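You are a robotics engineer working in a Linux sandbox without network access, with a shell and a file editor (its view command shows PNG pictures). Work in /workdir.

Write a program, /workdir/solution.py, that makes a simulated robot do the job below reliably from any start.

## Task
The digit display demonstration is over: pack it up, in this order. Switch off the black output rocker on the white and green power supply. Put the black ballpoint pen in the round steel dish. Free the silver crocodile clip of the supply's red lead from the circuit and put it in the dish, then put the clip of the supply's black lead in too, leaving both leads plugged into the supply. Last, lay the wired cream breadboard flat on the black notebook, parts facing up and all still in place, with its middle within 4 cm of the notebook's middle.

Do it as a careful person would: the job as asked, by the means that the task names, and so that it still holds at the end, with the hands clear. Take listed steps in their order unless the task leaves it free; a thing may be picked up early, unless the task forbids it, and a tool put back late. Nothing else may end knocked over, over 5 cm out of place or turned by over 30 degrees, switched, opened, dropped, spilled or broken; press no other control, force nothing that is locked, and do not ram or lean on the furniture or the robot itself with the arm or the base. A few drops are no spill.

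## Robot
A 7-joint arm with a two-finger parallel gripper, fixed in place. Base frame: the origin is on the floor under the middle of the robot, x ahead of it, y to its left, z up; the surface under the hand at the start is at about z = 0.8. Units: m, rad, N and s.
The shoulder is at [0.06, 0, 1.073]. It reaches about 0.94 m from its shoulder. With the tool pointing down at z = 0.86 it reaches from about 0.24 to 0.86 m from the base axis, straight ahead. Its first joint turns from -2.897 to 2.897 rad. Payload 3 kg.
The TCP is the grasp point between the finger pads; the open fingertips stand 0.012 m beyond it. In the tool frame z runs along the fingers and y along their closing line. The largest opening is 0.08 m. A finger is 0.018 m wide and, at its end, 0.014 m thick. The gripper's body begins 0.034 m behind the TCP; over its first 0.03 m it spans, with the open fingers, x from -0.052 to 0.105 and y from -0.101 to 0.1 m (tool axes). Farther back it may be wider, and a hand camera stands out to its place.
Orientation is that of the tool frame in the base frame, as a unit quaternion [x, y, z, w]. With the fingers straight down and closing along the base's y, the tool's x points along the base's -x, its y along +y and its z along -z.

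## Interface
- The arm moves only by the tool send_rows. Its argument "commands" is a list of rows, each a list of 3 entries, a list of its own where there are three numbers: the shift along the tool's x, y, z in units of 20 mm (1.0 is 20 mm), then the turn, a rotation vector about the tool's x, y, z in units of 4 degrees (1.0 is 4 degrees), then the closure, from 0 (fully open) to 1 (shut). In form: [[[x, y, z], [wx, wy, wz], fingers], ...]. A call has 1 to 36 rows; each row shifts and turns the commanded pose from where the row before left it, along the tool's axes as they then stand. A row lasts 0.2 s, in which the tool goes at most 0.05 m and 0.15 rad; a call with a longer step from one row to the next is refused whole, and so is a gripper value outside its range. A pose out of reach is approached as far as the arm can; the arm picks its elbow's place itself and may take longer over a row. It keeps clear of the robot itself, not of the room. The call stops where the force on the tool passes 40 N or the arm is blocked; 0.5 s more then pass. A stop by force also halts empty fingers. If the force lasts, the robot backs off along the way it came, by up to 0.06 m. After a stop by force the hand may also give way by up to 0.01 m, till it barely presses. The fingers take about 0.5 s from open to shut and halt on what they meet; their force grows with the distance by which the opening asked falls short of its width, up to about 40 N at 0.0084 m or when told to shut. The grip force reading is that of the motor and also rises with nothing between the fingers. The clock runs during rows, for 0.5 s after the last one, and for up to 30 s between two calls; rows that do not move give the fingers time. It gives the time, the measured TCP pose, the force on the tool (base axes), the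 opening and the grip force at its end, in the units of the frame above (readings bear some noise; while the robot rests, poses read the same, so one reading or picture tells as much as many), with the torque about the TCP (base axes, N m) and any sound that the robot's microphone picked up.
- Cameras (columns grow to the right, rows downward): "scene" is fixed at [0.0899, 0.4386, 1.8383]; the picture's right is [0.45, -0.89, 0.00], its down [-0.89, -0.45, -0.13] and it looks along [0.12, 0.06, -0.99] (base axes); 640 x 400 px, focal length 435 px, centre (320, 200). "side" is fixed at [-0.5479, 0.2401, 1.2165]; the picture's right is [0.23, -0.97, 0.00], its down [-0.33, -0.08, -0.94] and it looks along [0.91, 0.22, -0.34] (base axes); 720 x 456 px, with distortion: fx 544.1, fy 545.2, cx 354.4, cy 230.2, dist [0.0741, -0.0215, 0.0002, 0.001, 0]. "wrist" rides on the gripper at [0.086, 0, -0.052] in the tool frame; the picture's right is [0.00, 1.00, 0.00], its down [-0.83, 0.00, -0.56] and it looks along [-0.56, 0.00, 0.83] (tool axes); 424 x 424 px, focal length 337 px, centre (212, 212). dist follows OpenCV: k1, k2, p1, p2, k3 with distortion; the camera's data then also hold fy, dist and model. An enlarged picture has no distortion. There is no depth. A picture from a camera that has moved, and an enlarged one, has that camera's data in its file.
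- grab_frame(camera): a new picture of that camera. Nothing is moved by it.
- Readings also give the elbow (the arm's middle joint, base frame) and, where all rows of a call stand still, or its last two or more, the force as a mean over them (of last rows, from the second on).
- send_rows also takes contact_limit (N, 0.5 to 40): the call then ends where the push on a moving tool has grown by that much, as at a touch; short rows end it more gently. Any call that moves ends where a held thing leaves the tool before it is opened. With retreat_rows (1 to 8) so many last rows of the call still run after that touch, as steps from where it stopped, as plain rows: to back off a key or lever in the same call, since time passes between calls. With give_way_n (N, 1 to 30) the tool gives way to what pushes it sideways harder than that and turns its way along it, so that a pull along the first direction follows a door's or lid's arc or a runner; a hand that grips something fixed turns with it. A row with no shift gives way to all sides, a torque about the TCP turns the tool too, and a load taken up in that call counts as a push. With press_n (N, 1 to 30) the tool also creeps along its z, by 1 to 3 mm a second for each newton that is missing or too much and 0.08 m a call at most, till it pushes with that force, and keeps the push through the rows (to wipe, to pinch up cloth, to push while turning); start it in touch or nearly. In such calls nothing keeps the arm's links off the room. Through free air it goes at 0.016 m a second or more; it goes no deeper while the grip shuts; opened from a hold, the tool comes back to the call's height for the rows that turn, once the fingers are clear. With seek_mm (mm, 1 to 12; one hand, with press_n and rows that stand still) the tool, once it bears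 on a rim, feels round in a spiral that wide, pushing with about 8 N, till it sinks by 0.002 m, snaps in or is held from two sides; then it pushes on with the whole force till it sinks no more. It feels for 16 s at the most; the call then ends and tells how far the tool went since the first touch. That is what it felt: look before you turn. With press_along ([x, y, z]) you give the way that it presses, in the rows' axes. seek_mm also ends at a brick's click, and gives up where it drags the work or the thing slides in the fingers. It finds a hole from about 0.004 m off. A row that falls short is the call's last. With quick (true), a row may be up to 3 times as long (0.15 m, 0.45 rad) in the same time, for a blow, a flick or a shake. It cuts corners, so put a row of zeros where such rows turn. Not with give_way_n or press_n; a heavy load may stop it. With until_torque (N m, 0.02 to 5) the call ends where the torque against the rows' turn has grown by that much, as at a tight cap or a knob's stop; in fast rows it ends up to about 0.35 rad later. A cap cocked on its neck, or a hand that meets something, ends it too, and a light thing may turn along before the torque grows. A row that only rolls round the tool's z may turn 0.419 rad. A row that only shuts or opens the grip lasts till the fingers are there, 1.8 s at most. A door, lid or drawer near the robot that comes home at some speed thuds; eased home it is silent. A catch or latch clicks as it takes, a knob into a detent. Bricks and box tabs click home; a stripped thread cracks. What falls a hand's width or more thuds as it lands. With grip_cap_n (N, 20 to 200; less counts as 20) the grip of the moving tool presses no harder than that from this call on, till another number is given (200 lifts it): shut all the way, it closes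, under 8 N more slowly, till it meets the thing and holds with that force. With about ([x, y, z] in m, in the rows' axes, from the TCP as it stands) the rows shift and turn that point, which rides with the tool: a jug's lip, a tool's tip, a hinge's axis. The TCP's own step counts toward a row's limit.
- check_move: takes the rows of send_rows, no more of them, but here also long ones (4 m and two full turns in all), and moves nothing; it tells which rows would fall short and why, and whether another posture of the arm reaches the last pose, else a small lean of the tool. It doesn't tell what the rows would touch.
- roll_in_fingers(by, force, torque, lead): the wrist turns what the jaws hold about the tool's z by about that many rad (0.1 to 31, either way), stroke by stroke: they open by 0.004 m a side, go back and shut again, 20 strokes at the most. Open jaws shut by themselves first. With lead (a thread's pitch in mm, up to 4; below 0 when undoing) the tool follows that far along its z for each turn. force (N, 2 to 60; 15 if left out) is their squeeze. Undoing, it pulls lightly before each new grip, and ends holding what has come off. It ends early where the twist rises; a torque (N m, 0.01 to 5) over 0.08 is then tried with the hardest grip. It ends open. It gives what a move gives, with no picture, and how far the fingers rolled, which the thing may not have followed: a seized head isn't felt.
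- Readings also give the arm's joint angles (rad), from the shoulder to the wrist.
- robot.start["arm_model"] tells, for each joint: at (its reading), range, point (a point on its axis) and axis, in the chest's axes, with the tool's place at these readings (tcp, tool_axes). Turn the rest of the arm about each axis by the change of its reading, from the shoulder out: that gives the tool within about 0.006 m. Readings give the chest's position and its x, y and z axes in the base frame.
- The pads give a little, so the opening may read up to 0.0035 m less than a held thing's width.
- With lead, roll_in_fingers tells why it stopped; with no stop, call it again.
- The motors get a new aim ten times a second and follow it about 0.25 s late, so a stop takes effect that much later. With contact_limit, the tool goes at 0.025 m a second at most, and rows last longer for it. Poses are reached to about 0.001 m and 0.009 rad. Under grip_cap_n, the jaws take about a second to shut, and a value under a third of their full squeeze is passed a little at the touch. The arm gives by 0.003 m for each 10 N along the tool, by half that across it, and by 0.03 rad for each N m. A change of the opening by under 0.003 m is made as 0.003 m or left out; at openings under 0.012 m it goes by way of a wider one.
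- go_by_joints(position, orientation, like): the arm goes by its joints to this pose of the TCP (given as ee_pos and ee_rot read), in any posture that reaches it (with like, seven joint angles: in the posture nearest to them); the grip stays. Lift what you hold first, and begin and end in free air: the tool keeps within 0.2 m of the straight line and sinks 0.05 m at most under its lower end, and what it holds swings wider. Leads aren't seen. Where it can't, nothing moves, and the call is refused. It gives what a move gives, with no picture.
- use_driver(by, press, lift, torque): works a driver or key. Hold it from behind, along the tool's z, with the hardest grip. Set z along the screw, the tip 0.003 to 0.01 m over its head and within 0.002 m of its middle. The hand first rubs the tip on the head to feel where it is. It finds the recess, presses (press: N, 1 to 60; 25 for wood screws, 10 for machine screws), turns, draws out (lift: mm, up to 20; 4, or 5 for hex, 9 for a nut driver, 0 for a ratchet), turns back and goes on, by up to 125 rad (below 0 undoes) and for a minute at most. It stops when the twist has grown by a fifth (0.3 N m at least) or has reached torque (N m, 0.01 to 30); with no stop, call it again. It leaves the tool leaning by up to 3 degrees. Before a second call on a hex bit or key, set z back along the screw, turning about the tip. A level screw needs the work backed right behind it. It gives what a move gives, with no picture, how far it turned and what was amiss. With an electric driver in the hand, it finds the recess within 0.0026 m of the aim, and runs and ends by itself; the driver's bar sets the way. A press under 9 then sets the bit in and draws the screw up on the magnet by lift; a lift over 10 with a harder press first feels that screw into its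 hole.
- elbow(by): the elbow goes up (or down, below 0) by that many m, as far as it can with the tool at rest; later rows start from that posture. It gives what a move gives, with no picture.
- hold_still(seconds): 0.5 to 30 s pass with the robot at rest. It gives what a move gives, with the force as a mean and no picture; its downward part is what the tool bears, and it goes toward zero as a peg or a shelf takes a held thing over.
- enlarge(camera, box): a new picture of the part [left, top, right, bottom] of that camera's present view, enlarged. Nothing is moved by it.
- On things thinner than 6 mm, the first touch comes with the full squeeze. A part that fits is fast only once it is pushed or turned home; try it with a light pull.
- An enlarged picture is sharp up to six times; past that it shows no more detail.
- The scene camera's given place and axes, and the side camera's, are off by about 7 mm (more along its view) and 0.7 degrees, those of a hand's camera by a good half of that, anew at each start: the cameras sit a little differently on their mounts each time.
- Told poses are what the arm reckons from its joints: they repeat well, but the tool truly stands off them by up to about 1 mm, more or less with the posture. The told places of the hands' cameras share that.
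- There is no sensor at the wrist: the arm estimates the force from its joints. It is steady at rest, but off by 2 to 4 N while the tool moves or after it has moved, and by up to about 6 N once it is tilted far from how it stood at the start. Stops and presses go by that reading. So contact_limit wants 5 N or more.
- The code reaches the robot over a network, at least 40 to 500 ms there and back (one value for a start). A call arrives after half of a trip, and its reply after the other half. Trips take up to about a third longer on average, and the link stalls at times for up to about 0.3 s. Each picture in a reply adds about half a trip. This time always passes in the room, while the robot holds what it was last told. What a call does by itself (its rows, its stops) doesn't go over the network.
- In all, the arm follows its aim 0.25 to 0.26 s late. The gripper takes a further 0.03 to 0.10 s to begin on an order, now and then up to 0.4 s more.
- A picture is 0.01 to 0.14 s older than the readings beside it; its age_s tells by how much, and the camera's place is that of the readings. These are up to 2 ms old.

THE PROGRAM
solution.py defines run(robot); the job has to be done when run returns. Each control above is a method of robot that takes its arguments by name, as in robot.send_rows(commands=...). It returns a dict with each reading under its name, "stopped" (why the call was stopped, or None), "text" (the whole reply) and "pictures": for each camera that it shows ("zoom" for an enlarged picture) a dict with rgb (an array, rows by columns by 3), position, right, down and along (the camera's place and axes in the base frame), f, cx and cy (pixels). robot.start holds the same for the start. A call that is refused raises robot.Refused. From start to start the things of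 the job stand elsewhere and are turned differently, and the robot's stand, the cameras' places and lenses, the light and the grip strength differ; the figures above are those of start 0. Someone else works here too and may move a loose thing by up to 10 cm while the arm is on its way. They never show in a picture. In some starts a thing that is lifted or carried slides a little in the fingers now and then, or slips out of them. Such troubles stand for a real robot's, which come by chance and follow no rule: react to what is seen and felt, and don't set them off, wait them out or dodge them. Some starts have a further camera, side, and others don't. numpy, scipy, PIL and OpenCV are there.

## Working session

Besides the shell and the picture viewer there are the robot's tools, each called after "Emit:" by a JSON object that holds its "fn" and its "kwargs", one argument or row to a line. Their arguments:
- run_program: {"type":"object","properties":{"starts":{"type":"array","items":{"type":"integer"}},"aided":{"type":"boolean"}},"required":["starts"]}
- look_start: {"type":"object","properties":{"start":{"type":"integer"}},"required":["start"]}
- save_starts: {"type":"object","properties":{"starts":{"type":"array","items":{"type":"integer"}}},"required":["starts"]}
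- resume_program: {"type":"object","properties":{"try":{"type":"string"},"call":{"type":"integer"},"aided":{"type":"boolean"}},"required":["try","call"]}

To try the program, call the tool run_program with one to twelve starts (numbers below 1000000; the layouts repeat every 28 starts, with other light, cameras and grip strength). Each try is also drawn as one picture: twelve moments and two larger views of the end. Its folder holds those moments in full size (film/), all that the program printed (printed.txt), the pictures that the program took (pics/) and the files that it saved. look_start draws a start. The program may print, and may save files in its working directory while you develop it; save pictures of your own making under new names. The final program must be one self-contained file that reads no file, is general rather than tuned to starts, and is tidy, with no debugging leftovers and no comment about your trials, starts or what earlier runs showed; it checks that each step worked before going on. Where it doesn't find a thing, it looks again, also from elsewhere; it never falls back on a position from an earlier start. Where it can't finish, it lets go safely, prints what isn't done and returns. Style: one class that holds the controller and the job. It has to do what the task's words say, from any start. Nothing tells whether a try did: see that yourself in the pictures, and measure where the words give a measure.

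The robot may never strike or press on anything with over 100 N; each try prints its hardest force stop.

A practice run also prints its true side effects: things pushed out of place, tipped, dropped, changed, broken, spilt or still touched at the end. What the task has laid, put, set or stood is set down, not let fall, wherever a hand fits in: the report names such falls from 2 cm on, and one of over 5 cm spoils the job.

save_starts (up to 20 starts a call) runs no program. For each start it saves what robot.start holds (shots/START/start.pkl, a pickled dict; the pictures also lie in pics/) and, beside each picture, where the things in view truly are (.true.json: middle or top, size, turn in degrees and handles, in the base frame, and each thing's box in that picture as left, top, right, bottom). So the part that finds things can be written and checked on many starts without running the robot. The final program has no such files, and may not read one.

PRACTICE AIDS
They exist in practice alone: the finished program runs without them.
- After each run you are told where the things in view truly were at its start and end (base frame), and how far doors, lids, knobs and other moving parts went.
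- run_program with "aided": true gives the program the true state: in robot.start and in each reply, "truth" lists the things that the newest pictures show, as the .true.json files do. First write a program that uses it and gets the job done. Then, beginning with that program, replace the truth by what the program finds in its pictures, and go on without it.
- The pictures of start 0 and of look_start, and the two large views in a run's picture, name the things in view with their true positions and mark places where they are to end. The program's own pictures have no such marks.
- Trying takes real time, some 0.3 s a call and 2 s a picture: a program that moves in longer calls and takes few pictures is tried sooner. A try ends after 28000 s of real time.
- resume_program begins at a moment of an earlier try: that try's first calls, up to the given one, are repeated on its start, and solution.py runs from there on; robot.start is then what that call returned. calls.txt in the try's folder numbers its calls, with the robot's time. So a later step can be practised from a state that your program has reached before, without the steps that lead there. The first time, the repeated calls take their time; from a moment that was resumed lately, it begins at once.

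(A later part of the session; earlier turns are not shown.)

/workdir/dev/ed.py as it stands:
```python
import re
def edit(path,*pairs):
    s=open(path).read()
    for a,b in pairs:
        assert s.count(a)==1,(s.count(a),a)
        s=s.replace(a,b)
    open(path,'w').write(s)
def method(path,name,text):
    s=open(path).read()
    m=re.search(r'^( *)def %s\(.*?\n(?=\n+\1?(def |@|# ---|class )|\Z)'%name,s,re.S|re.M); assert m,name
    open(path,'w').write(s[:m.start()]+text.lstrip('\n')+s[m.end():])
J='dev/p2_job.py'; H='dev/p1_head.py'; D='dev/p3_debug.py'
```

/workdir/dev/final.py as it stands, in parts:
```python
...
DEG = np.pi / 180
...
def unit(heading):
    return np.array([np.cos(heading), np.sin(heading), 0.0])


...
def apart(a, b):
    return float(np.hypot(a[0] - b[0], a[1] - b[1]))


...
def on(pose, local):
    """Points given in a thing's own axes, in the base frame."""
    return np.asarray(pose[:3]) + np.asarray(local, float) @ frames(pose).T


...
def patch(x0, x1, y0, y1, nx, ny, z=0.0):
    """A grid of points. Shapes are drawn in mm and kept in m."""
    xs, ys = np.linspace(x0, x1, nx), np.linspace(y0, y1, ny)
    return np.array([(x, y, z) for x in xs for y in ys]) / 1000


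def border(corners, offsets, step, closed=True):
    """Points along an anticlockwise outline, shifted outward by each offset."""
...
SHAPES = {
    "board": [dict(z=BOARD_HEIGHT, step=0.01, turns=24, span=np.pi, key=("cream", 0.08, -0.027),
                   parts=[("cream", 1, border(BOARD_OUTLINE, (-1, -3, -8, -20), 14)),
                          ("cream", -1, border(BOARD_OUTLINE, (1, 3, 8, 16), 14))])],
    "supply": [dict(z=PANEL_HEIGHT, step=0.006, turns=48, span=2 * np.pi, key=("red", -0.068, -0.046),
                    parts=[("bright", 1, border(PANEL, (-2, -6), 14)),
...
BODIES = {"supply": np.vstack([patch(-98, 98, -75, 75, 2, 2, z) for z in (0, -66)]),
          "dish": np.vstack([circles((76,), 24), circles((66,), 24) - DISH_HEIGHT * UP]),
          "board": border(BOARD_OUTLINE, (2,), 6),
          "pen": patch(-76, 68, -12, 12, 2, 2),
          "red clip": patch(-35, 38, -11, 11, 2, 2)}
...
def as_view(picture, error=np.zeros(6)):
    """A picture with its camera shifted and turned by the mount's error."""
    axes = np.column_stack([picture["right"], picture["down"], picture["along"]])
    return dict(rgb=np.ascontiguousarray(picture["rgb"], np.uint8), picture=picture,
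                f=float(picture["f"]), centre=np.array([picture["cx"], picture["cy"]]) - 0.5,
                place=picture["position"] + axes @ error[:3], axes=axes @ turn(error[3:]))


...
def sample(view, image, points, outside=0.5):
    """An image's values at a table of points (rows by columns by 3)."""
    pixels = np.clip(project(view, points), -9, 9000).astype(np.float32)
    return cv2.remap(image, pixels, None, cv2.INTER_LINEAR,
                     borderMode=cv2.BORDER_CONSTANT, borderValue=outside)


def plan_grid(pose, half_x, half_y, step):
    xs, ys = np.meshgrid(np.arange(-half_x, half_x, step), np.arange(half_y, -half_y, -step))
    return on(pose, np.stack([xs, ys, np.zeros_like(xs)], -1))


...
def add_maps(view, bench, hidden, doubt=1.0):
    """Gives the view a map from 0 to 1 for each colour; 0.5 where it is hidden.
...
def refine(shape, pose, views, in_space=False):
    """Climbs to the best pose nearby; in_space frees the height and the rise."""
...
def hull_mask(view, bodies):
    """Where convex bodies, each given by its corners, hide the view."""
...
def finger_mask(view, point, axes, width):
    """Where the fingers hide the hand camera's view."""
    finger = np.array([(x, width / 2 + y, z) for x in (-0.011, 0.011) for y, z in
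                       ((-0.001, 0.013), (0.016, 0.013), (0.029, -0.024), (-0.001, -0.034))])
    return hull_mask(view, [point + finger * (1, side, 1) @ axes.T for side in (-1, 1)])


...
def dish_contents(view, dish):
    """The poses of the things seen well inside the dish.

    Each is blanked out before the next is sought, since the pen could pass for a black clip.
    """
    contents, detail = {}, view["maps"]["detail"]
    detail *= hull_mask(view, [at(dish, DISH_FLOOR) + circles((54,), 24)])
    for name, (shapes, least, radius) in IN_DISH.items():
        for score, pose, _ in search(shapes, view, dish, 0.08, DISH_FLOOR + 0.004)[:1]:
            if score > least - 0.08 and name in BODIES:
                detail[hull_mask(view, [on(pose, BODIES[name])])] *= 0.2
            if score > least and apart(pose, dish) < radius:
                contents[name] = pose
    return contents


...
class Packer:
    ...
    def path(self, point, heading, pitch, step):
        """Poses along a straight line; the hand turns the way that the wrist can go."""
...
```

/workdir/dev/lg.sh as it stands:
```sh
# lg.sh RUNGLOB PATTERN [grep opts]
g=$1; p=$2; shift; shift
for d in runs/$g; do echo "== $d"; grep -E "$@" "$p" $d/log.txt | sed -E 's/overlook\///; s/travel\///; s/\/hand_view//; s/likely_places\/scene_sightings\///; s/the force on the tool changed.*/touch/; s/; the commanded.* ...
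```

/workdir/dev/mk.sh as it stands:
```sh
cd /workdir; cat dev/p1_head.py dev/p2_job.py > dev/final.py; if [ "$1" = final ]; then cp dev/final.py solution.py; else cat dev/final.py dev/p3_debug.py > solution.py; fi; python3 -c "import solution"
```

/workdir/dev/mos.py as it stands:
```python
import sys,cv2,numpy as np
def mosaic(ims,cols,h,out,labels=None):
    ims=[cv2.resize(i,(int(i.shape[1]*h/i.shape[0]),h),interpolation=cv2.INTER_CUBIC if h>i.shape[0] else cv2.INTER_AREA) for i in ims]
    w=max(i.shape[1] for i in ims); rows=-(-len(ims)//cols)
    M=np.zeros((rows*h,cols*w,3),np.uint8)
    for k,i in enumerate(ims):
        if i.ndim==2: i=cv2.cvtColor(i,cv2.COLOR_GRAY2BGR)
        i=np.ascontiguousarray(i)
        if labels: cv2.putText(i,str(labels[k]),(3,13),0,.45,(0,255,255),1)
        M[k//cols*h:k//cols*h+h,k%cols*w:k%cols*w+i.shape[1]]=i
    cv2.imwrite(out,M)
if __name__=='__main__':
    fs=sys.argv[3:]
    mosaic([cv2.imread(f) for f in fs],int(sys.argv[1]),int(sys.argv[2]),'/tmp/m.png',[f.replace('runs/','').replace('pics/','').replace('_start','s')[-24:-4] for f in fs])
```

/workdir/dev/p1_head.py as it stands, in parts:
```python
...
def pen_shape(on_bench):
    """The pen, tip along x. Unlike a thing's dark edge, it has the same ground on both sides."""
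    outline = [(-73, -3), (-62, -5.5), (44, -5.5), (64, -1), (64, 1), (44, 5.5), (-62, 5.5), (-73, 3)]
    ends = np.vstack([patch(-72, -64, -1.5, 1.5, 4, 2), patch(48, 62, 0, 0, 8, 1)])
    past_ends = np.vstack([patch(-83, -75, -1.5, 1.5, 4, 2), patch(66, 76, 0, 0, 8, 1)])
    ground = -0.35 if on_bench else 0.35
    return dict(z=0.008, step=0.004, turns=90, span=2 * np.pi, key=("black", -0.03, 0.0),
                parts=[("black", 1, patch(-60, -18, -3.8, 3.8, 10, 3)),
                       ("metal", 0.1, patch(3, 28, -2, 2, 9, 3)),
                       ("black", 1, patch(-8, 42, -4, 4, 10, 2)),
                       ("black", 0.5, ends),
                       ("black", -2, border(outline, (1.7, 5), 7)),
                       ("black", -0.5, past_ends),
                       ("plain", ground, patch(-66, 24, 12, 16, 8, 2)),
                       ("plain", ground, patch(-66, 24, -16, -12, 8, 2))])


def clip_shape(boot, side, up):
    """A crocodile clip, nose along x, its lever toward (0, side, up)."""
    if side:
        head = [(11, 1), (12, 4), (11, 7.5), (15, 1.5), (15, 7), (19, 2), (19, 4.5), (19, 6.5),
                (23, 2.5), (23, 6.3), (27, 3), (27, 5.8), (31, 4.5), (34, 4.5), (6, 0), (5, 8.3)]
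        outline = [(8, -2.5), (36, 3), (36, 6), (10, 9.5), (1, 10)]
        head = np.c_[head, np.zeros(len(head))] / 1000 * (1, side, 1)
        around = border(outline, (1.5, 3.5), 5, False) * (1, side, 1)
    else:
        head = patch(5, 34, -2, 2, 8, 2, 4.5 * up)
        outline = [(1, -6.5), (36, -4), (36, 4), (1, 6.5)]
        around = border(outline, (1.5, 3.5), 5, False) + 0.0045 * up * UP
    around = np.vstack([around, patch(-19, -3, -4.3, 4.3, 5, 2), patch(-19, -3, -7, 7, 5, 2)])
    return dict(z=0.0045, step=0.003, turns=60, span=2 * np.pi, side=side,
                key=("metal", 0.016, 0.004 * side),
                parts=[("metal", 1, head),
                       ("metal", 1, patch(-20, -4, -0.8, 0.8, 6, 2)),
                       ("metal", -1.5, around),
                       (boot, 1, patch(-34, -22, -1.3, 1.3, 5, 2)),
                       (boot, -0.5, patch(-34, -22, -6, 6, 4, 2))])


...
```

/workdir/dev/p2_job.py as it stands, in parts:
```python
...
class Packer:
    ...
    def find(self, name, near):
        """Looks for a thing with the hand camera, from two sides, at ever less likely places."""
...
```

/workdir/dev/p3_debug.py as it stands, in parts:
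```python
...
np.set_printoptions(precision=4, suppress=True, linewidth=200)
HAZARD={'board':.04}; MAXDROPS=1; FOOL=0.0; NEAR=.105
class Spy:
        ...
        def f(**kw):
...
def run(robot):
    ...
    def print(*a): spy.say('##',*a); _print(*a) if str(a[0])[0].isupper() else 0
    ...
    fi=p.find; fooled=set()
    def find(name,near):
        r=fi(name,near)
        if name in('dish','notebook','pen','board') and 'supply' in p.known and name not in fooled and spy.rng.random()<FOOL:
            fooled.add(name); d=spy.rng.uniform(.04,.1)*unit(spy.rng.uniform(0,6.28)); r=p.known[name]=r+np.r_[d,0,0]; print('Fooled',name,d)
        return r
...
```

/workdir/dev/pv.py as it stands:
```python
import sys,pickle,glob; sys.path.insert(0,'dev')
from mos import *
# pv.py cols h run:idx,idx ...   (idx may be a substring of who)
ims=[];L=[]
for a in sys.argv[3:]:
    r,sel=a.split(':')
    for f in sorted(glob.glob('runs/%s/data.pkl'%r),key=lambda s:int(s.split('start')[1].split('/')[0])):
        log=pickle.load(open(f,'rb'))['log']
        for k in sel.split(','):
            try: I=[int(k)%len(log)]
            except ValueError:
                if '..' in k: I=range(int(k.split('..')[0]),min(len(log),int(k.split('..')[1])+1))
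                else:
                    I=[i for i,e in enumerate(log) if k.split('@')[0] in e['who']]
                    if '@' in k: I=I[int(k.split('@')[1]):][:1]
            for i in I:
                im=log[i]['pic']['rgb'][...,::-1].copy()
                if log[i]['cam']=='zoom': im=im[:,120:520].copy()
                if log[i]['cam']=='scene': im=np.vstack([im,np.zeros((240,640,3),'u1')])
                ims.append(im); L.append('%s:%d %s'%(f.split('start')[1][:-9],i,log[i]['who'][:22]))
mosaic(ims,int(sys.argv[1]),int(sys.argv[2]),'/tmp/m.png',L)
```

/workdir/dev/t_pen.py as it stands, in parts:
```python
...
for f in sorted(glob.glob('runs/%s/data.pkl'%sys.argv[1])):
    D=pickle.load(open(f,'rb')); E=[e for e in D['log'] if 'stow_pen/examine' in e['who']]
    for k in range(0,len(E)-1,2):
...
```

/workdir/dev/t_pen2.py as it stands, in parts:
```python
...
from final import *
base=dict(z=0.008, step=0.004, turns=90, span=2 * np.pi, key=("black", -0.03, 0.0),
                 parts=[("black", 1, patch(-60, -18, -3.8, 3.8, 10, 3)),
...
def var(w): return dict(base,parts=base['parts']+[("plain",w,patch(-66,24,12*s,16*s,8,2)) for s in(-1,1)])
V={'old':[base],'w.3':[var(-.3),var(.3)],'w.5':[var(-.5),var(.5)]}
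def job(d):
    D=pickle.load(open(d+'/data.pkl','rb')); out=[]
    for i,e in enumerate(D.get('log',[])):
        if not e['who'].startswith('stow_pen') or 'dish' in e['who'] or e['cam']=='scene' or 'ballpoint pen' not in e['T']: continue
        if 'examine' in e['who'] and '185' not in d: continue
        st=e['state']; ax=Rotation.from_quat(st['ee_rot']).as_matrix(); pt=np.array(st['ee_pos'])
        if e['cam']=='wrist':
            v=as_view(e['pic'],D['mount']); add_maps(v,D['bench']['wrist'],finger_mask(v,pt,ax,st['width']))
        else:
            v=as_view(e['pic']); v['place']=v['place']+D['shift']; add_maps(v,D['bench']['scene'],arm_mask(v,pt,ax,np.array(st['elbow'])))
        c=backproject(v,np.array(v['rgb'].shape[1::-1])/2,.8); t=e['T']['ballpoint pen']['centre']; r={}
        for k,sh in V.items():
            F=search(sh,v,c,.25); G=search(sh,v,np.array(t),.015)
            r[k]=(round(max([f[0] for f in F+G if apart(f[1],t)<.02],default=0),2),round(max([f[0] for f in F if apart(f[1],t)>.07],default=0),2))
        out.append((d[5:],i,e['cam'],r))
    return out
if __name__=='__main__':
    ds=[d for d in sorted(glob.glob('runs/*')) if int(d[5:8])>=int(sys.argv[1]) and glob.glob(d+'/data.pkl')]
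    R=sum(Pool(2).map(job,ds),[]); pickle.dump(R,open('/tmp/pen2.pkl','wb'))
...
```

Emit:
{"fn": "run_program", "kwargs": {
  "starts": [179,185],
  "aided": true
}}

```text
start 179: the program ran to its end; ended at 531 s after 302 calls; force stops 2, the hardest at 40 N; side effects: none; picture: runs/028_start179/film.png
truly, at the start (base frame, m): supply output switch middle [0.744, 0.01, 0.87], turned to 10.0 degrees (shut -10.0, open 10.0); ballpoint pen middle [0.558, -0.284, 0.811], turned -167.0 degrees; steel parts dish middle [0.341, -0.174, 0.821], turned -75.0 degrees; red lead alligator clip middle [0.538, -0.227, 0.803], turned -104.0 degrees; black lead alligator clip middle [0.564, -0.091, 0.804], turned 126.0 degrees; wired breadboard middle [0.648, -0.285, 0.804], turned -90.0 degrees; notebook middle [0.289, -0.406, 0.806], turned -110.0 degrees; red supply lead middle [0.561, -0.012, 0.814]; black supply lead middle [0.603, -0.02, 0.815]; black lead clip jaw middle [0.543, -0.099, 0.804], turned to -2.2 degrees (shut 0.0, open 21.0); black supply lead plug middle [0.734, 0.063, 0.874], turned -90.0 degrees; red supply lead plug middle [0.734, 0.097, 0.874], turned -90.0 degrees; bench lamp head middle [0.764, -0.1, 1.201], turned to -0.0 degrees (shut 0.0, open 45.0); supply mains switch middle [0.744, 0.148, 0.87], turned to 10.0 degrees (shut -10.0, open 10.0); pliers middle [0.58, 0.362, 0.808], turned -10.0 degrees
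truly, at the end (base frame, m): supply output switch middle [0.744, 0.01, 0.87], turned to -10.0 degrees (shut -10.0, open 10.0); ballpoint pen middle [0.336, -0.186, 0.832], turned 28.0 degrees; steel parts dish middle [0.341, -0.174, 0.821], turned -75.0 degrees; red lead alligator clip middle [0.36, -0.201, 0.828], turned 116.0 degrees; black lead alligator clip middle [0.326, -0.148, 0.826], turned 140.0 degrees; wired breadboard middle [0.289, -0.409, 0.817], turned 164.0 degrees; notebook middle [0.289, -0.406, 0.806], turned -110.0 degrees; bit eight jumper middle [0.291, -0.408, 0.83], turned 164.0 degrees; bit four jumper middle [0.294, -0.411, 0.829], turned 164.0 degrees; segment e resistor middle [0.31, -0.435, 0.828], turned 164.0 degrees; segment d resistor middle [0.308, -0.429, 0.827], turned 164.0 degrees; bit two jumper middle [0.294, -0.41, 0.826], turned 164.0 degrees; segment c resistor middle [0.305, -0.433, 0.826], turned 164.0 degrees; segment e jumper middle [0.275, -0.446, 0.828], turned 164.0 degrees; tall unused rail jumper middle [0.268, -0.396, 0.826], turned 164.0 degrees; bit one jumper middle [0.286, -0.407, 0.823], turned 164.0 degrees
truly, parts that move: supply output switch turns from -10 (shut) to 10 (open) degrees: 10 at the start, -10 to 10 on the way, -10 at the end; black lead clip jaw turns from 0 (shut) to 21 (open) degrees: -2.2 at the start, -2.2 to 11.6 on the way, -2.2 at the end; bench lamp head turns from 0 (shut) to 45 (open) degrees: -0 at the start, -0 to -0 on the way, -0 at the end; supply mains switch turns from -10 (shut) to 10 (open) degrees: 10 at the start, 10 to 10 on the way, 10 at the end; red lead clip jaw turns from 0 (shut) to 21 (open) degrees: 0.1 at the start, -2.2 to 15.9 on the way, -2.2 at the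 end; pen click button slides from 0 (shut) to 6 (open) mm: -0 at the start, -0 to -0 on the way, -0 at the end; voltage selector turns from 0 (shut) to 160 (open) degrees: 80 at the start, 80 to 80 on the way, 80 at the end; current limit selector turns from 0 (shut) to 120 (open) degrees: 80 at the start, 80 to 80 on the way, 80 at the end
forced drop pen [ 0.425 -0.218  0.87 ]
Trying again: the pen slipped out
forced drop red clip [ 0.433 -0.153  0.87 ]
Trying again: the red clip slipped out
forced drop black clip [ 0.402 -0.094  0.871]
Trying again: the black clip slipped out
All packed up.

start 185: the program ran to its end; ended at 535 s after 319 calls; force stops 0; side effects: none; picture: runs/028_start185/film.png
truly, at the start (base frame, m): supply output switch middle [0.04, 0.844, 0.87], turned to 10.0 degrees (shut -10.0, open 10.0); ballpoint pen middle [0.334, 0.658, 0.811], turned -77.0 degrees; steel parts dish middle [-0.006, 0.448, 0.821], turned 75.0 degrees; red lead alligator clip middle [0.277, 0.638, 0.803], turned -14.0 degrees; black lead alligator clip middle [0.048, 0.717, 0.804], turned -156.0 degrees; wired breadboard middle [0.335, 0.748, 0.804], turned 0.0 degrees; notebook middle [0.492, 0.416, 0.806], turned 170.0 degrees; red supply lead middle [0.062, 0.661, 0.814]
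truly, at the end (base frame, m): supply output switch middle [0.04, 0.844, 0.87], turned to -10.0 degrees (shut -10.0, open 10.0); ballpoint pen middle [-0.004, 0.441, 0.83], turned -87.0 degrees; steel parts dish middle [-0.006, 0.448, 0.821], turned 75.0 degrees; red lead alligator clip middle [0.019, 0.453, 0.817], turned -12.0 degrees; black lead alligator clip middle [-0.03, 0.44, 0.822], turned -171.0 degrees; wired breadboard middle [0.492, 0.415, 0.817], turned 76.0 degrees; notebook middle [0.492, 0.416, 0.806], turned 170.0 degrees; bit eight jumper middle [0.493, 0.412, 0.83], turned 76.0 degrees; bit four jumper middle [0.49, 0.409, 0.829], turned 76.0 degrees; segment e resistor middle [0.467, 0.393, 0.828], turned 76.0 degrees; segment d resistor middle [0.472, 0.394, 0.827], turned 76.0 degrees; bit two jumper middle [0.491, 0.409, 0.826], turned 76.0 degrees; segment c resistor middle [0.469, 0.398, 0.826], turned 76.0 degrees; tall unused rail jumper middle [0.504, 0.436, 0.826], turned 76.0 degrees; segment e jumper middle [0.455, 0.428, 0.828], turned 76.0 degrees; bit one jumper middle [0.494, 0.417, 0.823], turned 76.0 degrees
truly, parts that move: supply output switch turns from -10 (shut) to 10 (open) degrees: 10 at the start, -10 to 10 on the way, -10 at the end; pen click button slides from 0 (shut) to 6 (open) mm: -0 at the start, -0 to -0 on the way, -0 at the end; red lead clip jaw turns from 0 (shut) to 21 (open) degrees: 0.1 at the start, -2.2 to 18.1 on the way, -2.2 at the end; supply mains switch turns from -10 (shut) to 10 (open) degrees: 10 at the start, 10 to 10 on the way, 10 at the end; voltage selector turns from 0 (shut) to 160 (open) degrees: 80 at the start, 80 to 80 on the way, 80 at the end; current limit selector turns from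 0 (shut) to 120 (open) degrees: 80 at the start, 80 to 80 on the way, 80 at the end; bench lamp head turns from 0 (shut) to 45 (open) degrees: -0 at the start, -0 to -0 on the way, -0 at the end; black lead clip jaw turns from 0 (shut) to 21 (open) degrees: -2.2 at the start, -2.2 to 14.8 on the way, -2.2 at the end
forced drop pen [0.079 0.499 0.87 ]
Trying again: the pen slipped out
forced drop red clip [0.021 0.548 0.871]
Trying again: the red clip slipped out
forced drop black clip [-0.043  0.541  0.87 ]
Trying again: the black clip slipped out
All packed up.
```

```bash
cd /workdir && sh dev/lg.sh '028_*' 'passed its limit' -B3 -A2 | cut -c1-130; grep -c draw_off runs/028*/log.txt; python3 dev/pv.py 3 400 '028_start179:-2' '028_start185:-2' '024_start160:-2'
```

```text
== runs/028_start179
## digits 0.62741387
24 switch_off/move [0.738 0.0092 0.9179] h-180 F [-0.8 -1.3 -1.5] w 0.0 28.7 q0.2,-0.1 
25 switch_off/move [0.7375 0.0099 0.894 ] h-180 F [ 0.2 -1.3 -1.1] w 0.0 28.6 q0.2,-0.1 
26 switch_off/move [0.7376 0.0094 0.8863] h-180 F [-4.9 -2.9 3.1] w 0.0 0.0 stopped in row 11: the force on the tool passed its li
27 switch_off/shift [0.7376 0.0101 0.9185] h-180 F [-1.1 -1.3 -1. ] w 0.0 0.1 q0.2,-0.2 
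28 switch_off/move [0.731 0.0635 0.9662] h-180 F [ 0.4 -2. 1.2] w 0.0 0.1 q0.3,-0.2 
--
251 stow_clip/move [ 0.3114 -0.1547 0.8296] h33 F [-0.4 -2.9 -0.3] w 0.0061 19.5 q-1.5,1.1 
 TRUE ballpoint pen [0.327, -0.179, 0.833] -> [0.336, -0.186, 0.832] 28.0 153
 TRUE black clip [0.325, -0.149, 0.82] -> [0.326, -0.149, 0.826] 141.0 36
252 stow_clip/release/fingers [ 0.3112 -0.1545 0.8296] h33 F [-0.3 -1.8 -2. ] w 0.0144 0.1 stopped in row 1: the force on the tool
253 stow_clip/release/shift [ 0.3113 -0.1545 0.8822] h32 F [ 0.3 -1. -1.2] w 0.0179 0.0 q-1.3,1.0 
254 stow_clip/in_dish/find/find/fingers [ 0.3113 -0.1545 0.8821] h33 F [ 0.3 -1.2 -0.9] w 0.0802 0.1 q-1.3,1.0 
== runs/028_start185
runs/028_start179/log.txt:7
runs/028_start185/log.txt:7
```

View /tmp/m.png

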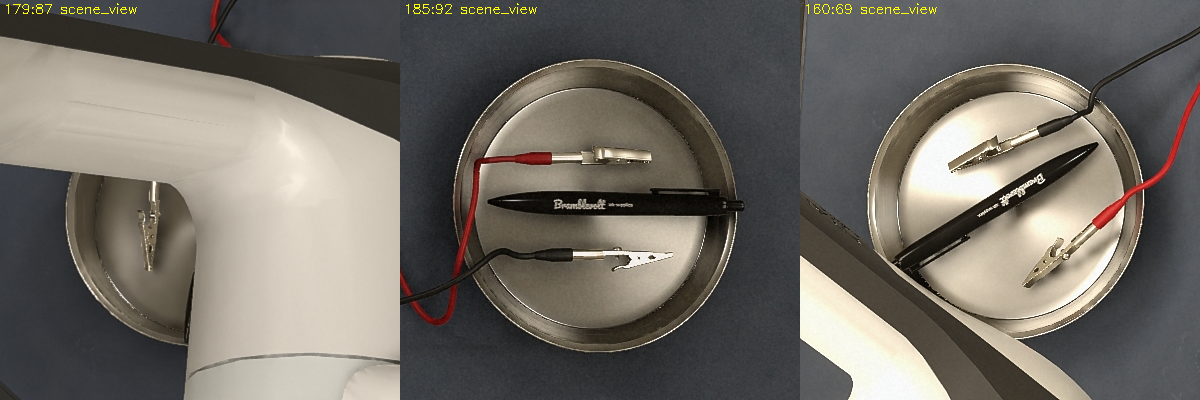

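```bash
cd /workdir && cat > dev/t_pen3.py <<'E'
import sys,glob,pickle,numpy as np,cv2
from multiprocessing import Pool
sys.path.insert(0,'dev')
from final import *
b=SHAPES['pen'][0]
V={'now':b,
   'ends':dict(b,parts=b['parts']+[("black",.5,np.vstack([patch(-72,-66,-2.2,2.2,3,2),patch(-60,-55,-4.2,4.2,3,2)])),
         ("black",-.5,np.vstack([patch(60,63,-2.8,2.8,2,2),patch(53,56,-4.6,4.6,2,2)]))])}
def job(d):
    D=pickle.load(open(d+'/data.pkl','rb')); out=[]; L=D.get('log',[])
    I=[i for i,e in enumerate(L) if 'stow_pen/examine' in e['who']]
    for i in I[::2]:
        vs=[]
        for e in L[i:i+2]:
            st=e['state']; ax=Rotation.from_quat(st['ee_rot']).as_matrix(); pt=np.array(st['ee_pos'])
            v=as_view(e['pic'],D['mount']); vs.append(add_maps(v,D['bench']['wrist'],finger_mask(v,pt,ax,st['width']),.4))
        t=e['T']['ballpoint pen']
        if apart(pt,t['centre'])>.04 or (i==I[0] and int(d[-1])%3): continue
        r={}
        for k,sh in V.items():
            p=np.r_[t['centre'],t['yaw']*DEG+np.pi,0]
            a=max((refine(sh,p+np.r_[x*unit(p[3]),0,0],vs,True) for x in(0,.005,-.005)),key=lambda f:f[1]); q=a[0]
            c=max(refine(sh,np.r_[on(q,(x,0,0)),q[3]+np.pi,-q[4]],vs,True)[1] for x in(-.009,-.004))
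            r[k]=(round(a[1],2),round(a[1]-c,3))
        im=sample(vs[0],vs[0]['rgb'],plan_grid(q,.09,.015,.00033),0)
        out.append((d[5:],i,r,im))
    return out
if __name__=='__main__':
    ds=[d for d in sorted(glob.glob('runs/*')) if int(d[5:8]) in(24,25,28) and glob.glob(d+'/data.pkl')]
    R=sum(Pool(2).map(job,ds),[]); R.sort(key=lambda x:x[2]['now'][1])
    for k in V: print(k,sorted(x[2][k][1] for x in R)[:12],'min score',sorted(x[2][k][0] for x in R)[:4],len(R))
    ims=[x[3] for x in R[:10]]
    cv2.imwrite('/tmp/m.png',np.hstack([np.vstack(ims[:5]),np.vstack(ims[5:])])[...,::-1])
E
python3 dev/t_pen3.py
```

```text
now [-0.013, -0.007, -0.005, -0.0, 0.009, 0.012, 0.017, 0.021, 0.025, 0.028, 0.03, 0.03] min score [0.8, 0.81, 0.81, 0.82] 31
ends [-0.02, -0.013, -0.005, -0.004, 0.006, 0.013, 0.016, 0.017, 0.018, 0.022, 0.027, 0.028] min score [0.75, 0.75, 0.78, 0.78] 31
```

View /tmp/m.png

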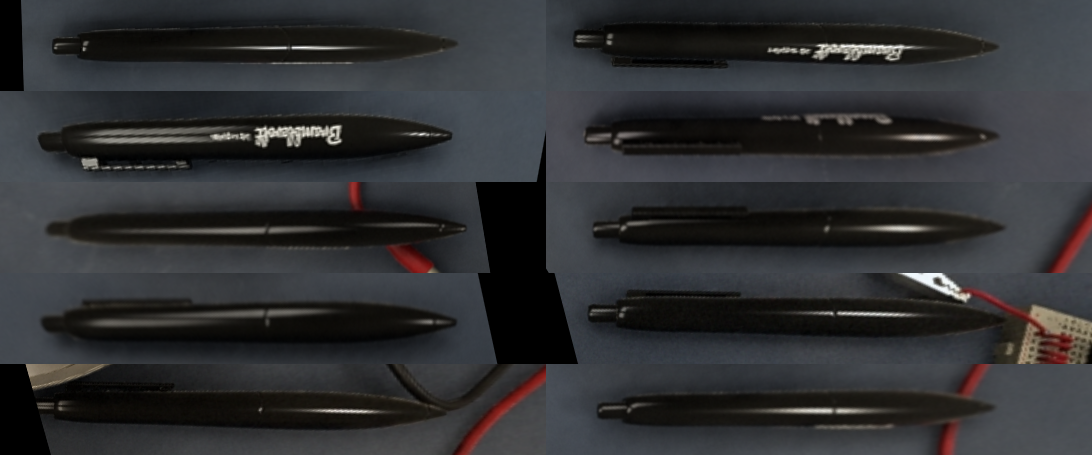

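```bash
cd /workdir && python3 - <<'E'
s=open('dev/t_pen3.py').read()
a=s.index("V={"); b=s.index("def job")
s=s[:a]+'''half=[(-73,-2.8),(-64,-2.8),(-62,-5),(-30,-6),(25,-6),(42,-4.8),(55,-2.8),(64,-0.5)]
O=half+[(x,-y) for x,y in half[::-1]]
P=b['parts']
def sides(xs,off): return np.array([(x,s*(np.interp(x,*zip(*half))-off),0) for x in xs for s in(1,-1)])/1000
V={'now':b,
 'outl':dict(b,parts=P[:4]+[("black",-2,border(O,(1.5,5),7))]+P[5:]),
 'disc':dict(b,parts=P[:3]+[("black",.7,np.vstack([sides((-71,-68,-60,-57,-53),-.8),patch(48,60,0,0,4,1)])),("black",-.7,sides((44,48,52,59,62),1.2))]+P[4:]),
 'disc2':dict(b,parts=[P[0],P[2]]+[("black",.7,np.vstack([sides((-71,-68,-60,-57,-53),-.8),patch(48,60,0,0,4,1)])),("black",-.7,sides((44,48,52,59,62),1.2))]+P[4:]),
 'nomet':dict(b,parts=[P[0]]+P[2:]),
 'in':dict(b,parts=[("black",2.5,border(O,(-1.2,),5)),P[1],("black",-2,border(O,(1.3,5),5))]+P[5:])}
'''+s[b:]
open('dev/t_pen3.py','w').write(s)
E
python3 dev/t_pen3.py
```

```text
now [-0.013, -0.007, -0.005, -0.0, 0.009, 0.012, 0.017, 0.021, 0.025, 0.028, 0.03, 0.03] min score [0.8, 0.81, 0.81, 0.82] 31
outl [-0.007, -0.007, 0.004, 0.007, 0.008, 0.014, 0.023, 0.023, 0.027, 0.029, 0.03, 0.031] min score [0.8, 0.8, 0.8, 0.8] 31
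disc [-0.03, -0.009, -0.007, -0.003, 0.009, 0.017, 0.021, 0.022, 0.022, 0.025, 0.035, 0.036] min score [0.79, 0.8, 0.8, 0.81] 31
disc2 [-0.032, -0.021, -0.015, -0.01, -0.007, 0.0, 0.0, 0.004, 0.012, 0.013, 0.014, 0.015] min score [0.79, 0.79, 0.81, 0.82] 31
nomet [-0.02, 0.001, 0.001, 0.004, 0.005, 0.008, 0.009, 0.009, 0.01, 0.011, 0.012, 0.014] min score [0.81, 0.82, 0.82, 0.83] 31
in [0.001, 0.002, 0.009, 0.011, 0.013, 0.017, 0.018, 0.023, 0.024, 0.024, 0.025, 0.025] min score [0.79, 0.8, 0.81, 0.82] 31
```

```bash
cd /workdir && cp dev/p1_head.py /tmp/p1_before.py && python3 - <<'E'
import sys; sys.path.insert(0,'dev')
from ed import *
s=open(H).read()
a=s.index('    outline = [(-73, -3)'); b=s.index('def clip_shape(')
s=s[:a]+'''    side = [(-73, -2.8), (-64, -2.8), (-62, -5), (-30, -6), (25, -6), (42, -4.8), (55, -2.8), (64, -0.5)]
    outline = side + [(x, -y) for x, y in reversed(side)]
    past_ends = np.vstack([patch(-83, -75, -1.5, 1.5, 4, 2), patch(66, 76, 0, 0, 8, 1)])
    ground = -0.35 if on_bench else 0.35
    return dict(z=0.008, step=0.004, turns=90, span=2 * np.pi, key=("black", -0.03, 0.0),
                parts=[("black", 2.5, border(outline, (-1.2,), 5)),
                       ("metal", 0.1, patch(3, 28, -2, 2, 9, 3)),
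                       ("black", -2, border(outline, (1.3, 5), 5)),
                       ("black", -0.5, past_ends),
                       ("plain", ground, patch(-66, 24, 12, 16, 8, 2)),
                       ("plain", ground, patch(-66, 24, -16, -12, 8, 2))])


'''+s[b:]
open(H,'w').write(s)
s=open('dev/t_pen2.py').read()
s=s.replace("V={'old':[base],'w.3':[var(-.3),var(.3)],'w.5':[var(-.5),var(.5)]}","V={'old':[var(-.35),var(.35)],'w.3':SHAPES['pen']}").replace("if int(d[5:8])>=int(sys.argv[1])","if int(d[5:8]) in(13,14,19,23,24,25,28)")
open('dev/t_pen2.py','w').write(s)
E
sh dev/mk.sh; python3 dev/t_pen2.py; python3 dev/t_dish.py 19 | cut -c1-230
```

```text
pen True 198 [('028_start179', 71, (0.77, 0.017)), ('023_start156', 35, (0.79, 0.005)), ('024_start158', 44, (0.79, 0.005)), ('024_start158', 46, (0.79, 0.014))]
pen False 162 [('026_start190', 41, (0.69, 0.09)), ('025_start179', 27, (0.68, 0.087)), ('025_start179', 41, (0.68, 0.084)), ('025_start179', 69, (0.68, 0.093))]
red clip True 154 [('024_start160', 48, (0.87, 0.047)), ('024_start160', 52, (0.88, 0.047)), ('024_start160', 50, (0.91, 0.044)), ('024_start160', 54, (0.91, 0.045))]
red clip False 206 [('028_start185', 51, (0.37, 0.066)), ('025_start168', 56, (0.36, 0.069)), ('025_start168', 55, (0.35, 0.065)), ('025_start185', 72, (0.35, 0.065))]
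black clip True 100 [('028_start179', 75, (0.81, 0.03)), ('028_start179', 69, (0.83, 0.031)), ('028_start179', 71, (0.83, 0.03)), ('028_start179', 73, (0.84, 0.031))]
black clip False 260 [('024_start165', 47, (0.72, 0.023)), ('028_start185', 66, (0.71, 0.029)), ('028_start185', 52, (0.69, 0.025)), ('025_start171', 41, (0.68, 0.025))]Traceback (most recent call last):
  File "/workdir/dev/t_pen2.py", line 10, in <module>
    ("black", -2, border(PEN_OUTLINE, (1.7, 5), 7)),
                         ^^^^^^^^^^^
NameError: name 'PEN_OUTLINE' is not defined
```

```bash
cd /workdir && sed -i 's/^base=dict/PEN_OUTLINE=[(-73, -3), (-62, -5.5), (44, -5.5), (64, -1), (64, 1), (44, 5.5), (-62, 5.5), (-73, 3)]\nbase=dict/' dev/t_pen2.py && python3 dev/t_pen2.py; python3 dev/pv.py 3 400 '024_start165:47' '028_start185:66' '028_start179:75'
```

```text
wrist old 91 true [0.76 0.79 0.84 0.86] false [0.66, 0.67, 0.68, 0.68, 0.69, 0.7]
wrist w.3 91 true [0.78 0.8  0.83 0.85] false [0.64, 0.65, 0.65, 0.65, 0.65, 0.67]
[('025_start179', 29, 0.81, 0.78), ('025_start185', 33, 0.76, 0.79), ('028_start185', 18, 0.84, 0.79), ('028_start185', 19, 0.79, 0.79), ('025_start171', 21, 0.85, 0.8), ('025_start179', 43, 0.79, 0.81)]
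zoom old 37 true [0.79 0.8  0.85 0.87] false [0.64, 0.65, 0.65, 0.65, 0.65, 0.65]
zoom w.3 37 true [0.8  0.8  0.87 0.89] false [0.61, 0.61, 0.62, 0.62, 0.62, 0.63]
[('025_start185', 15, 0.8, 0.8), ('025_start185', 23, 0.8, 0.8), ('028_start185', 16, 0.79, 0.8), ('025_start185', 31, 0.8, 0.81), ('025_start171', 13, 0.84, 0.83), ('019_start127', 16, 0.86, 0.84)]
```

View /tmp/m.png

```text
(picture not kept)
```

```bash
cd /workdir && python3 - <<'E'
import sys; sys.path.insert(0,'dev')
from ed import *
edit(H,('''    contents, detail = {}, view["maps"]["detail"]
    detail *= hull_mask''','''    contents, maps = {}, view["maps"]
    maps["detail"] *= hull_mask'''),
('''                detail[hull_mask(view, [on(pose, BODIES[name])])] *= 0.2
''','''                covered = hull_mask(view, [on(pose, BODIES[name])])
                for colour, share in (("detail", 0.2), ("metal", 0.2), ("black", 0.7)):
                    maps[colour][covered] *= share
'''),("Each is blanked out before","Each is faded out before"))
edit(D,("HAZARD={'board':.04}; MAXDROPS=1; FOOL=0.0; NEAR=.105","HAZARD={}; MAXDROPS=1; FOOL=1.0; NEAR=0"),
("name not in fooled and spy.rng.random()<FOOL:","(name,step()) not in fooled and spy.rng.random()<FOOL:"),
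("fooled.add(name);","fooled.add((name,step()));"),
("    def find(name,near):","    step=lambda: [f.name for f in traceback.extract_stack() if f.name in('stow_pen','stow_clip','shelve_board')][-1:].__repr__()\n    def find(name,near):"))
E
sh dev/mk.sh; python3 dev/t_dish.py 19 | cut -c1-230 | tail -4
```

```text
red clip True 154 [('024_start160', 48, (0.87, 0.047)), ('024_start160', 52, (0.88, 0.047)), ('024_start160', 50, (0.91, 0.044)), ('024_start160', 54, (0.91, 0.045))]
red clip False 206 [('028_start185', 51, (0.37, 0.065)), ('025_start168', 55, (0.36, 0.065)), ('025_start168', 56, (0.36, 0.069)), ('025_start185', 72, (0.35, 0.065))]
black clip True 100 [('028_start179', 75, (0.81, 0.03)), ('028_start179', 69, (0.83, 0.031)), ('028_start179', 71, (0.83, 0.03)), ('028_start179', 73, (0.84, 0.031))]
black clip False 260 [('024_start165', 47, (0.66, 0.039)), ('028_start185', 66, (0.63, 0.029)), ('025_start171', 41, (0.61, 0.022)), ('025_start171', 56, (0.61, 0.017))]
```

Emit:
{"fn": "run_program", "kwargs": {
  "starts": [197,202],
  "aided": true
}}

```text
start 197: the program ran to its end; ended at 405 s after 209 calls; force stops 0; side effects: none; picture: runs/029_start197/film.png
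truly, at the start (base frame, m): supply output switch middle [0.59, 0.533, 0.87], turned to 10.0 degrees (shut -10.0, open 10.0); ballpoint pen middle [0.666, 0.194, 0.811], turned -122.0 degrees; steel parts dish middle [0.41, 0.17, 0.821], turned 157.0 degrees; red lead alligator clip middle [0.612, 0.219, 0.803], turned -59.0 degrees; black lead alligator clip middle [0.381, 0.449, 0.804], turned -24.0 degrees; wired breadboard middle [0.73, 0.256, 0.804], turned -45.0 degrees; notebook middle [0.62, -0.103, 0.806], turned 64.0 degrees; red supply lead middle [0.476, 0.388, 0.814]; black supply lead middle [0.455, 0.438, 0.817]; black lead clip jaw middle [0.395, 0.466, 0.804], turned to -2.2 degrees (shut 0.0, open 21.0); bench lamp head middle [0.682, 0.47, 1.201], turned to -0.0 degrees (shut 0.0, open 45.0); black supply lead plug middle [0.545, 0.564, 0.874], turned -45.0 degrees; red supply lead plug middle [0.521, 0.588, 0.874], turned -45.0 degrees; red lead clip jaw middle [0.633, 0.225, 0.804], turned to 0.0 degrees (shut 0.0, open 21.0); supply wire middle [0.653, 0.241, 0.807], turned -45.0 degrees; supply mains switch middle [0.492, 0.631, 0.87], turned to 10.0 degrees (shut -10.0, open 10.0)
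truly, at the end (base frame, m): supply output switch middle [0.589, 0.533, 0.87], turned to -10.0 degrees (shut -10.0, open 10.0); ballpoint pen middle [0.416, 0.163, 0.829], turned -107.0 degrees; steel parts dish middle [0.412, 0.169, 0.821], turned 157.0 degrees; red lead alligator clip middle [0.451, 0.156, 0.821], turned 175.0 degrees; black lead alligator clip middle [0.385, 0.177, 0.82], turned 171.0 degrees; wired breadboard middle [0.621, -0.096, 0.817], turned -30.0 degrees; notebook middle [0.62, -0.103, 0.806], turned 64.0 degrees; bit eight jumper middle [0.619, -0.096, 0.83], turned -30.0 degrees; bit four jumper middle [0.616, -0.092, 0.829], turned -30.0 degrees; tall unused rail jumper middle [0.638, -0.113, 0.826], turned -30.0 degrees; bit two jumper middle [0.616, -0.092, 0.826], turned -30.0 degrees; segment d resistor middle [0.607, -0.071, 0.827], turned -30.0 degrees; segment e jumper middle [0.644, -0.063, 0.828], turned -30.0 degrees; segment e resistor middle [0.607, -0.065, 0.828], turned -30.0 degrees; bit one jumper middle [0.623, -0.098, 0.823], turned -30.0 degrees; chip ground jumper middle [0.65, -0.1, 0.823], turned -30.0 degrees
truly, parts that move: supply output switch turns from -10 (shut) to 10 (open) degrees: 10 at the start, -10 to 10 on the way, -10 at the end; black lead clip jaw turns from 0 (shut) to 21 (open) degrees: -2.2 at the start, -2.2 to 10.9 on the way, -2.2 at the end; bench lamp head turns from 0 (shut) to 45 (open) degrees: -0 at the start, -0 to -0 on the way, -0 at the end; red lead clip jaw turns from 0 (shut) to 21 (open) degrees: 0 at the start, -2.2 to 9.4 on the way, -2.2 at the end; supply mains switch turns from -10 (shut) to 10 (open) degrees: 10 at the start, 10 to 10 on the way, 10 at the end; pen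 click button slides from 0 (shut) to 6 (open) mm: -0 at the start, -0 to -0 on the way, -0 at the end; voltage selector turns from 0 (shut) to 160 (open) degrees: 80 at the start, 80 to 80 on the way, 80 at the end; current limit selector turns from 0 (shut) to 120 (open) degrees: 80 at the start, 80 to 80 on the way, 80 at the end
Fooled dish [-0.0771 -0.0299  0.    ]
Fooled pen [-0.054  -0.0122  0.    ]
Fooled dish [ 0.057  -0.0204  0.    ]
Fooled notebook [ 0.0094 -0.0443  0.    ]
Fooled board [-0.0447 -0.0417  0.    ]
All packed up.

start 202: the program ran to its end; ended at 592 s after 324 calls; force stops 1, the hardest at 40 N; side effects: none; picture: runs/029_start202/film.png
truly, at the start (base frame, m): supply output switch middle [0.14, 0.844, 0.87], turned to 10.0 degrees (shut -10.0, open 10.0); ballpoint pen middle [0.434, 0.658, 0.811], turned -77.0 degrees; steel parts dish middle [0.044, 0.446, 0.821], turned -41.0 degrees; red lead alligator clip middle [0.377, 0.638, 0.803], turned -14.0 degrees; black lead alligator clip middle [0.263, 0.67, 0.803], turned 11.0 degrees; wired breadboard middle [0.435, 0.748, 0.804], turned 0.0 degrees; notebook middle [0.476, 0.434, 0.806], turned -72.0 degrees
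truly, at the end (base frame, m): supply output switch middle [0.14, 0.844, 0.87], turned to -10.0 degrees (shut -10.0, open 10.0); ballpoint pen middle [0.046, 0.442, 0.829], turned -94.0 degrees; steel parts dish middle [0.044, 0.446, 0.821], turned -41.0 degrees; red lead alligator clip middle [0.079, 0.437, 0.818], turned -172.0 degrees; black lead alligator clip middle [0.018, 0.444, 0.818], turned -179.0 degrees; wired breadboard middle [0.477, 0.43, 0.817], turned 14.0 degrees; notebook middle [0.476, 0.434, 0.806], turned -72.0 degrees; bit eight jumper middle [0.476, 0.429, 0.83], turned 14.0 degrees; bit four jumper middle [0.472, 0.429, 0.829], turned 14.0 degrees; segment e resistor middle [0.446, 0.442, 0.828], turned 14.0 degrees; segment d resistor middle [0.45, 0.438, 0.827], turned 14.0 degrees; bit two jumper middle [0.472, 0.429, 0.826], turned 14.0 degrees; segment c resistor middle [0.451, 0.443, 0.826], turned 14.0 degrees; tall unused rail jumper middle [0.502, 0.429, 0.826], turned 14.0 degrees; segment e jumper middle [0.471, 0.469, 0.828], turned 14.0 degrees; bit one jumper middle [0.481, 0.43, 0.823], turned 14.0 degrees
truly, parts that move: supply output switch turns from -10 (shut) to 10 (open) degrees: 10 at the start, -10 to 10 on the way, -10 at the end; red lead clip jaw turns from 0 (shut) to 21 (open) degrees: 0.1 at the start, -2.2 to 19.2 on the way, -2.2 at the end; pen click button slides from 0 (shut) to 6 (open) mm: -0 at the start, -0 to -0 on the way, -0 at the end; supply mains switch turns from -10 (shut) to 10 (open) degrees: 10 at the start, 10 to 10 on the way, 10 at the end; black lead clip jaw turns from 0 (shut) to 21 (open) degrees: -2.2 at the start, -2.2 to 12.2 on the way, -2.2 at the end; current limit selector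 turns from 0 (shut) to 120 (open) degrees: 80 at the start, 80 to 80 on the way, 80 at the end; voltage selector turns from 0 (shut) to 160 (open) degrees: 80 at the start, 80 to 80 on the way, 80 at the end; bench lamp head turns from 0 (shut) to 45 (open) degrees: -0 at the start, -0 to -0 on the way, -0 at the end
Fooled dish [ 0.0523 -0.0487  0.    ]
Fooled pen [0.0211 0.0561 0.    ]
Trying again: the pen has moved
Trying again: the black clip slipped out
Trying again: the black clip slipped out
Trying again: the black clip slipped out
Fooled dish [-0.0761  0.0027  0.    ]
Fooled notebook [-0.0366 -0.0648  0.    ]
Fooled board [ 0.0617 -0.0428  0.    ]
All packed up.
```

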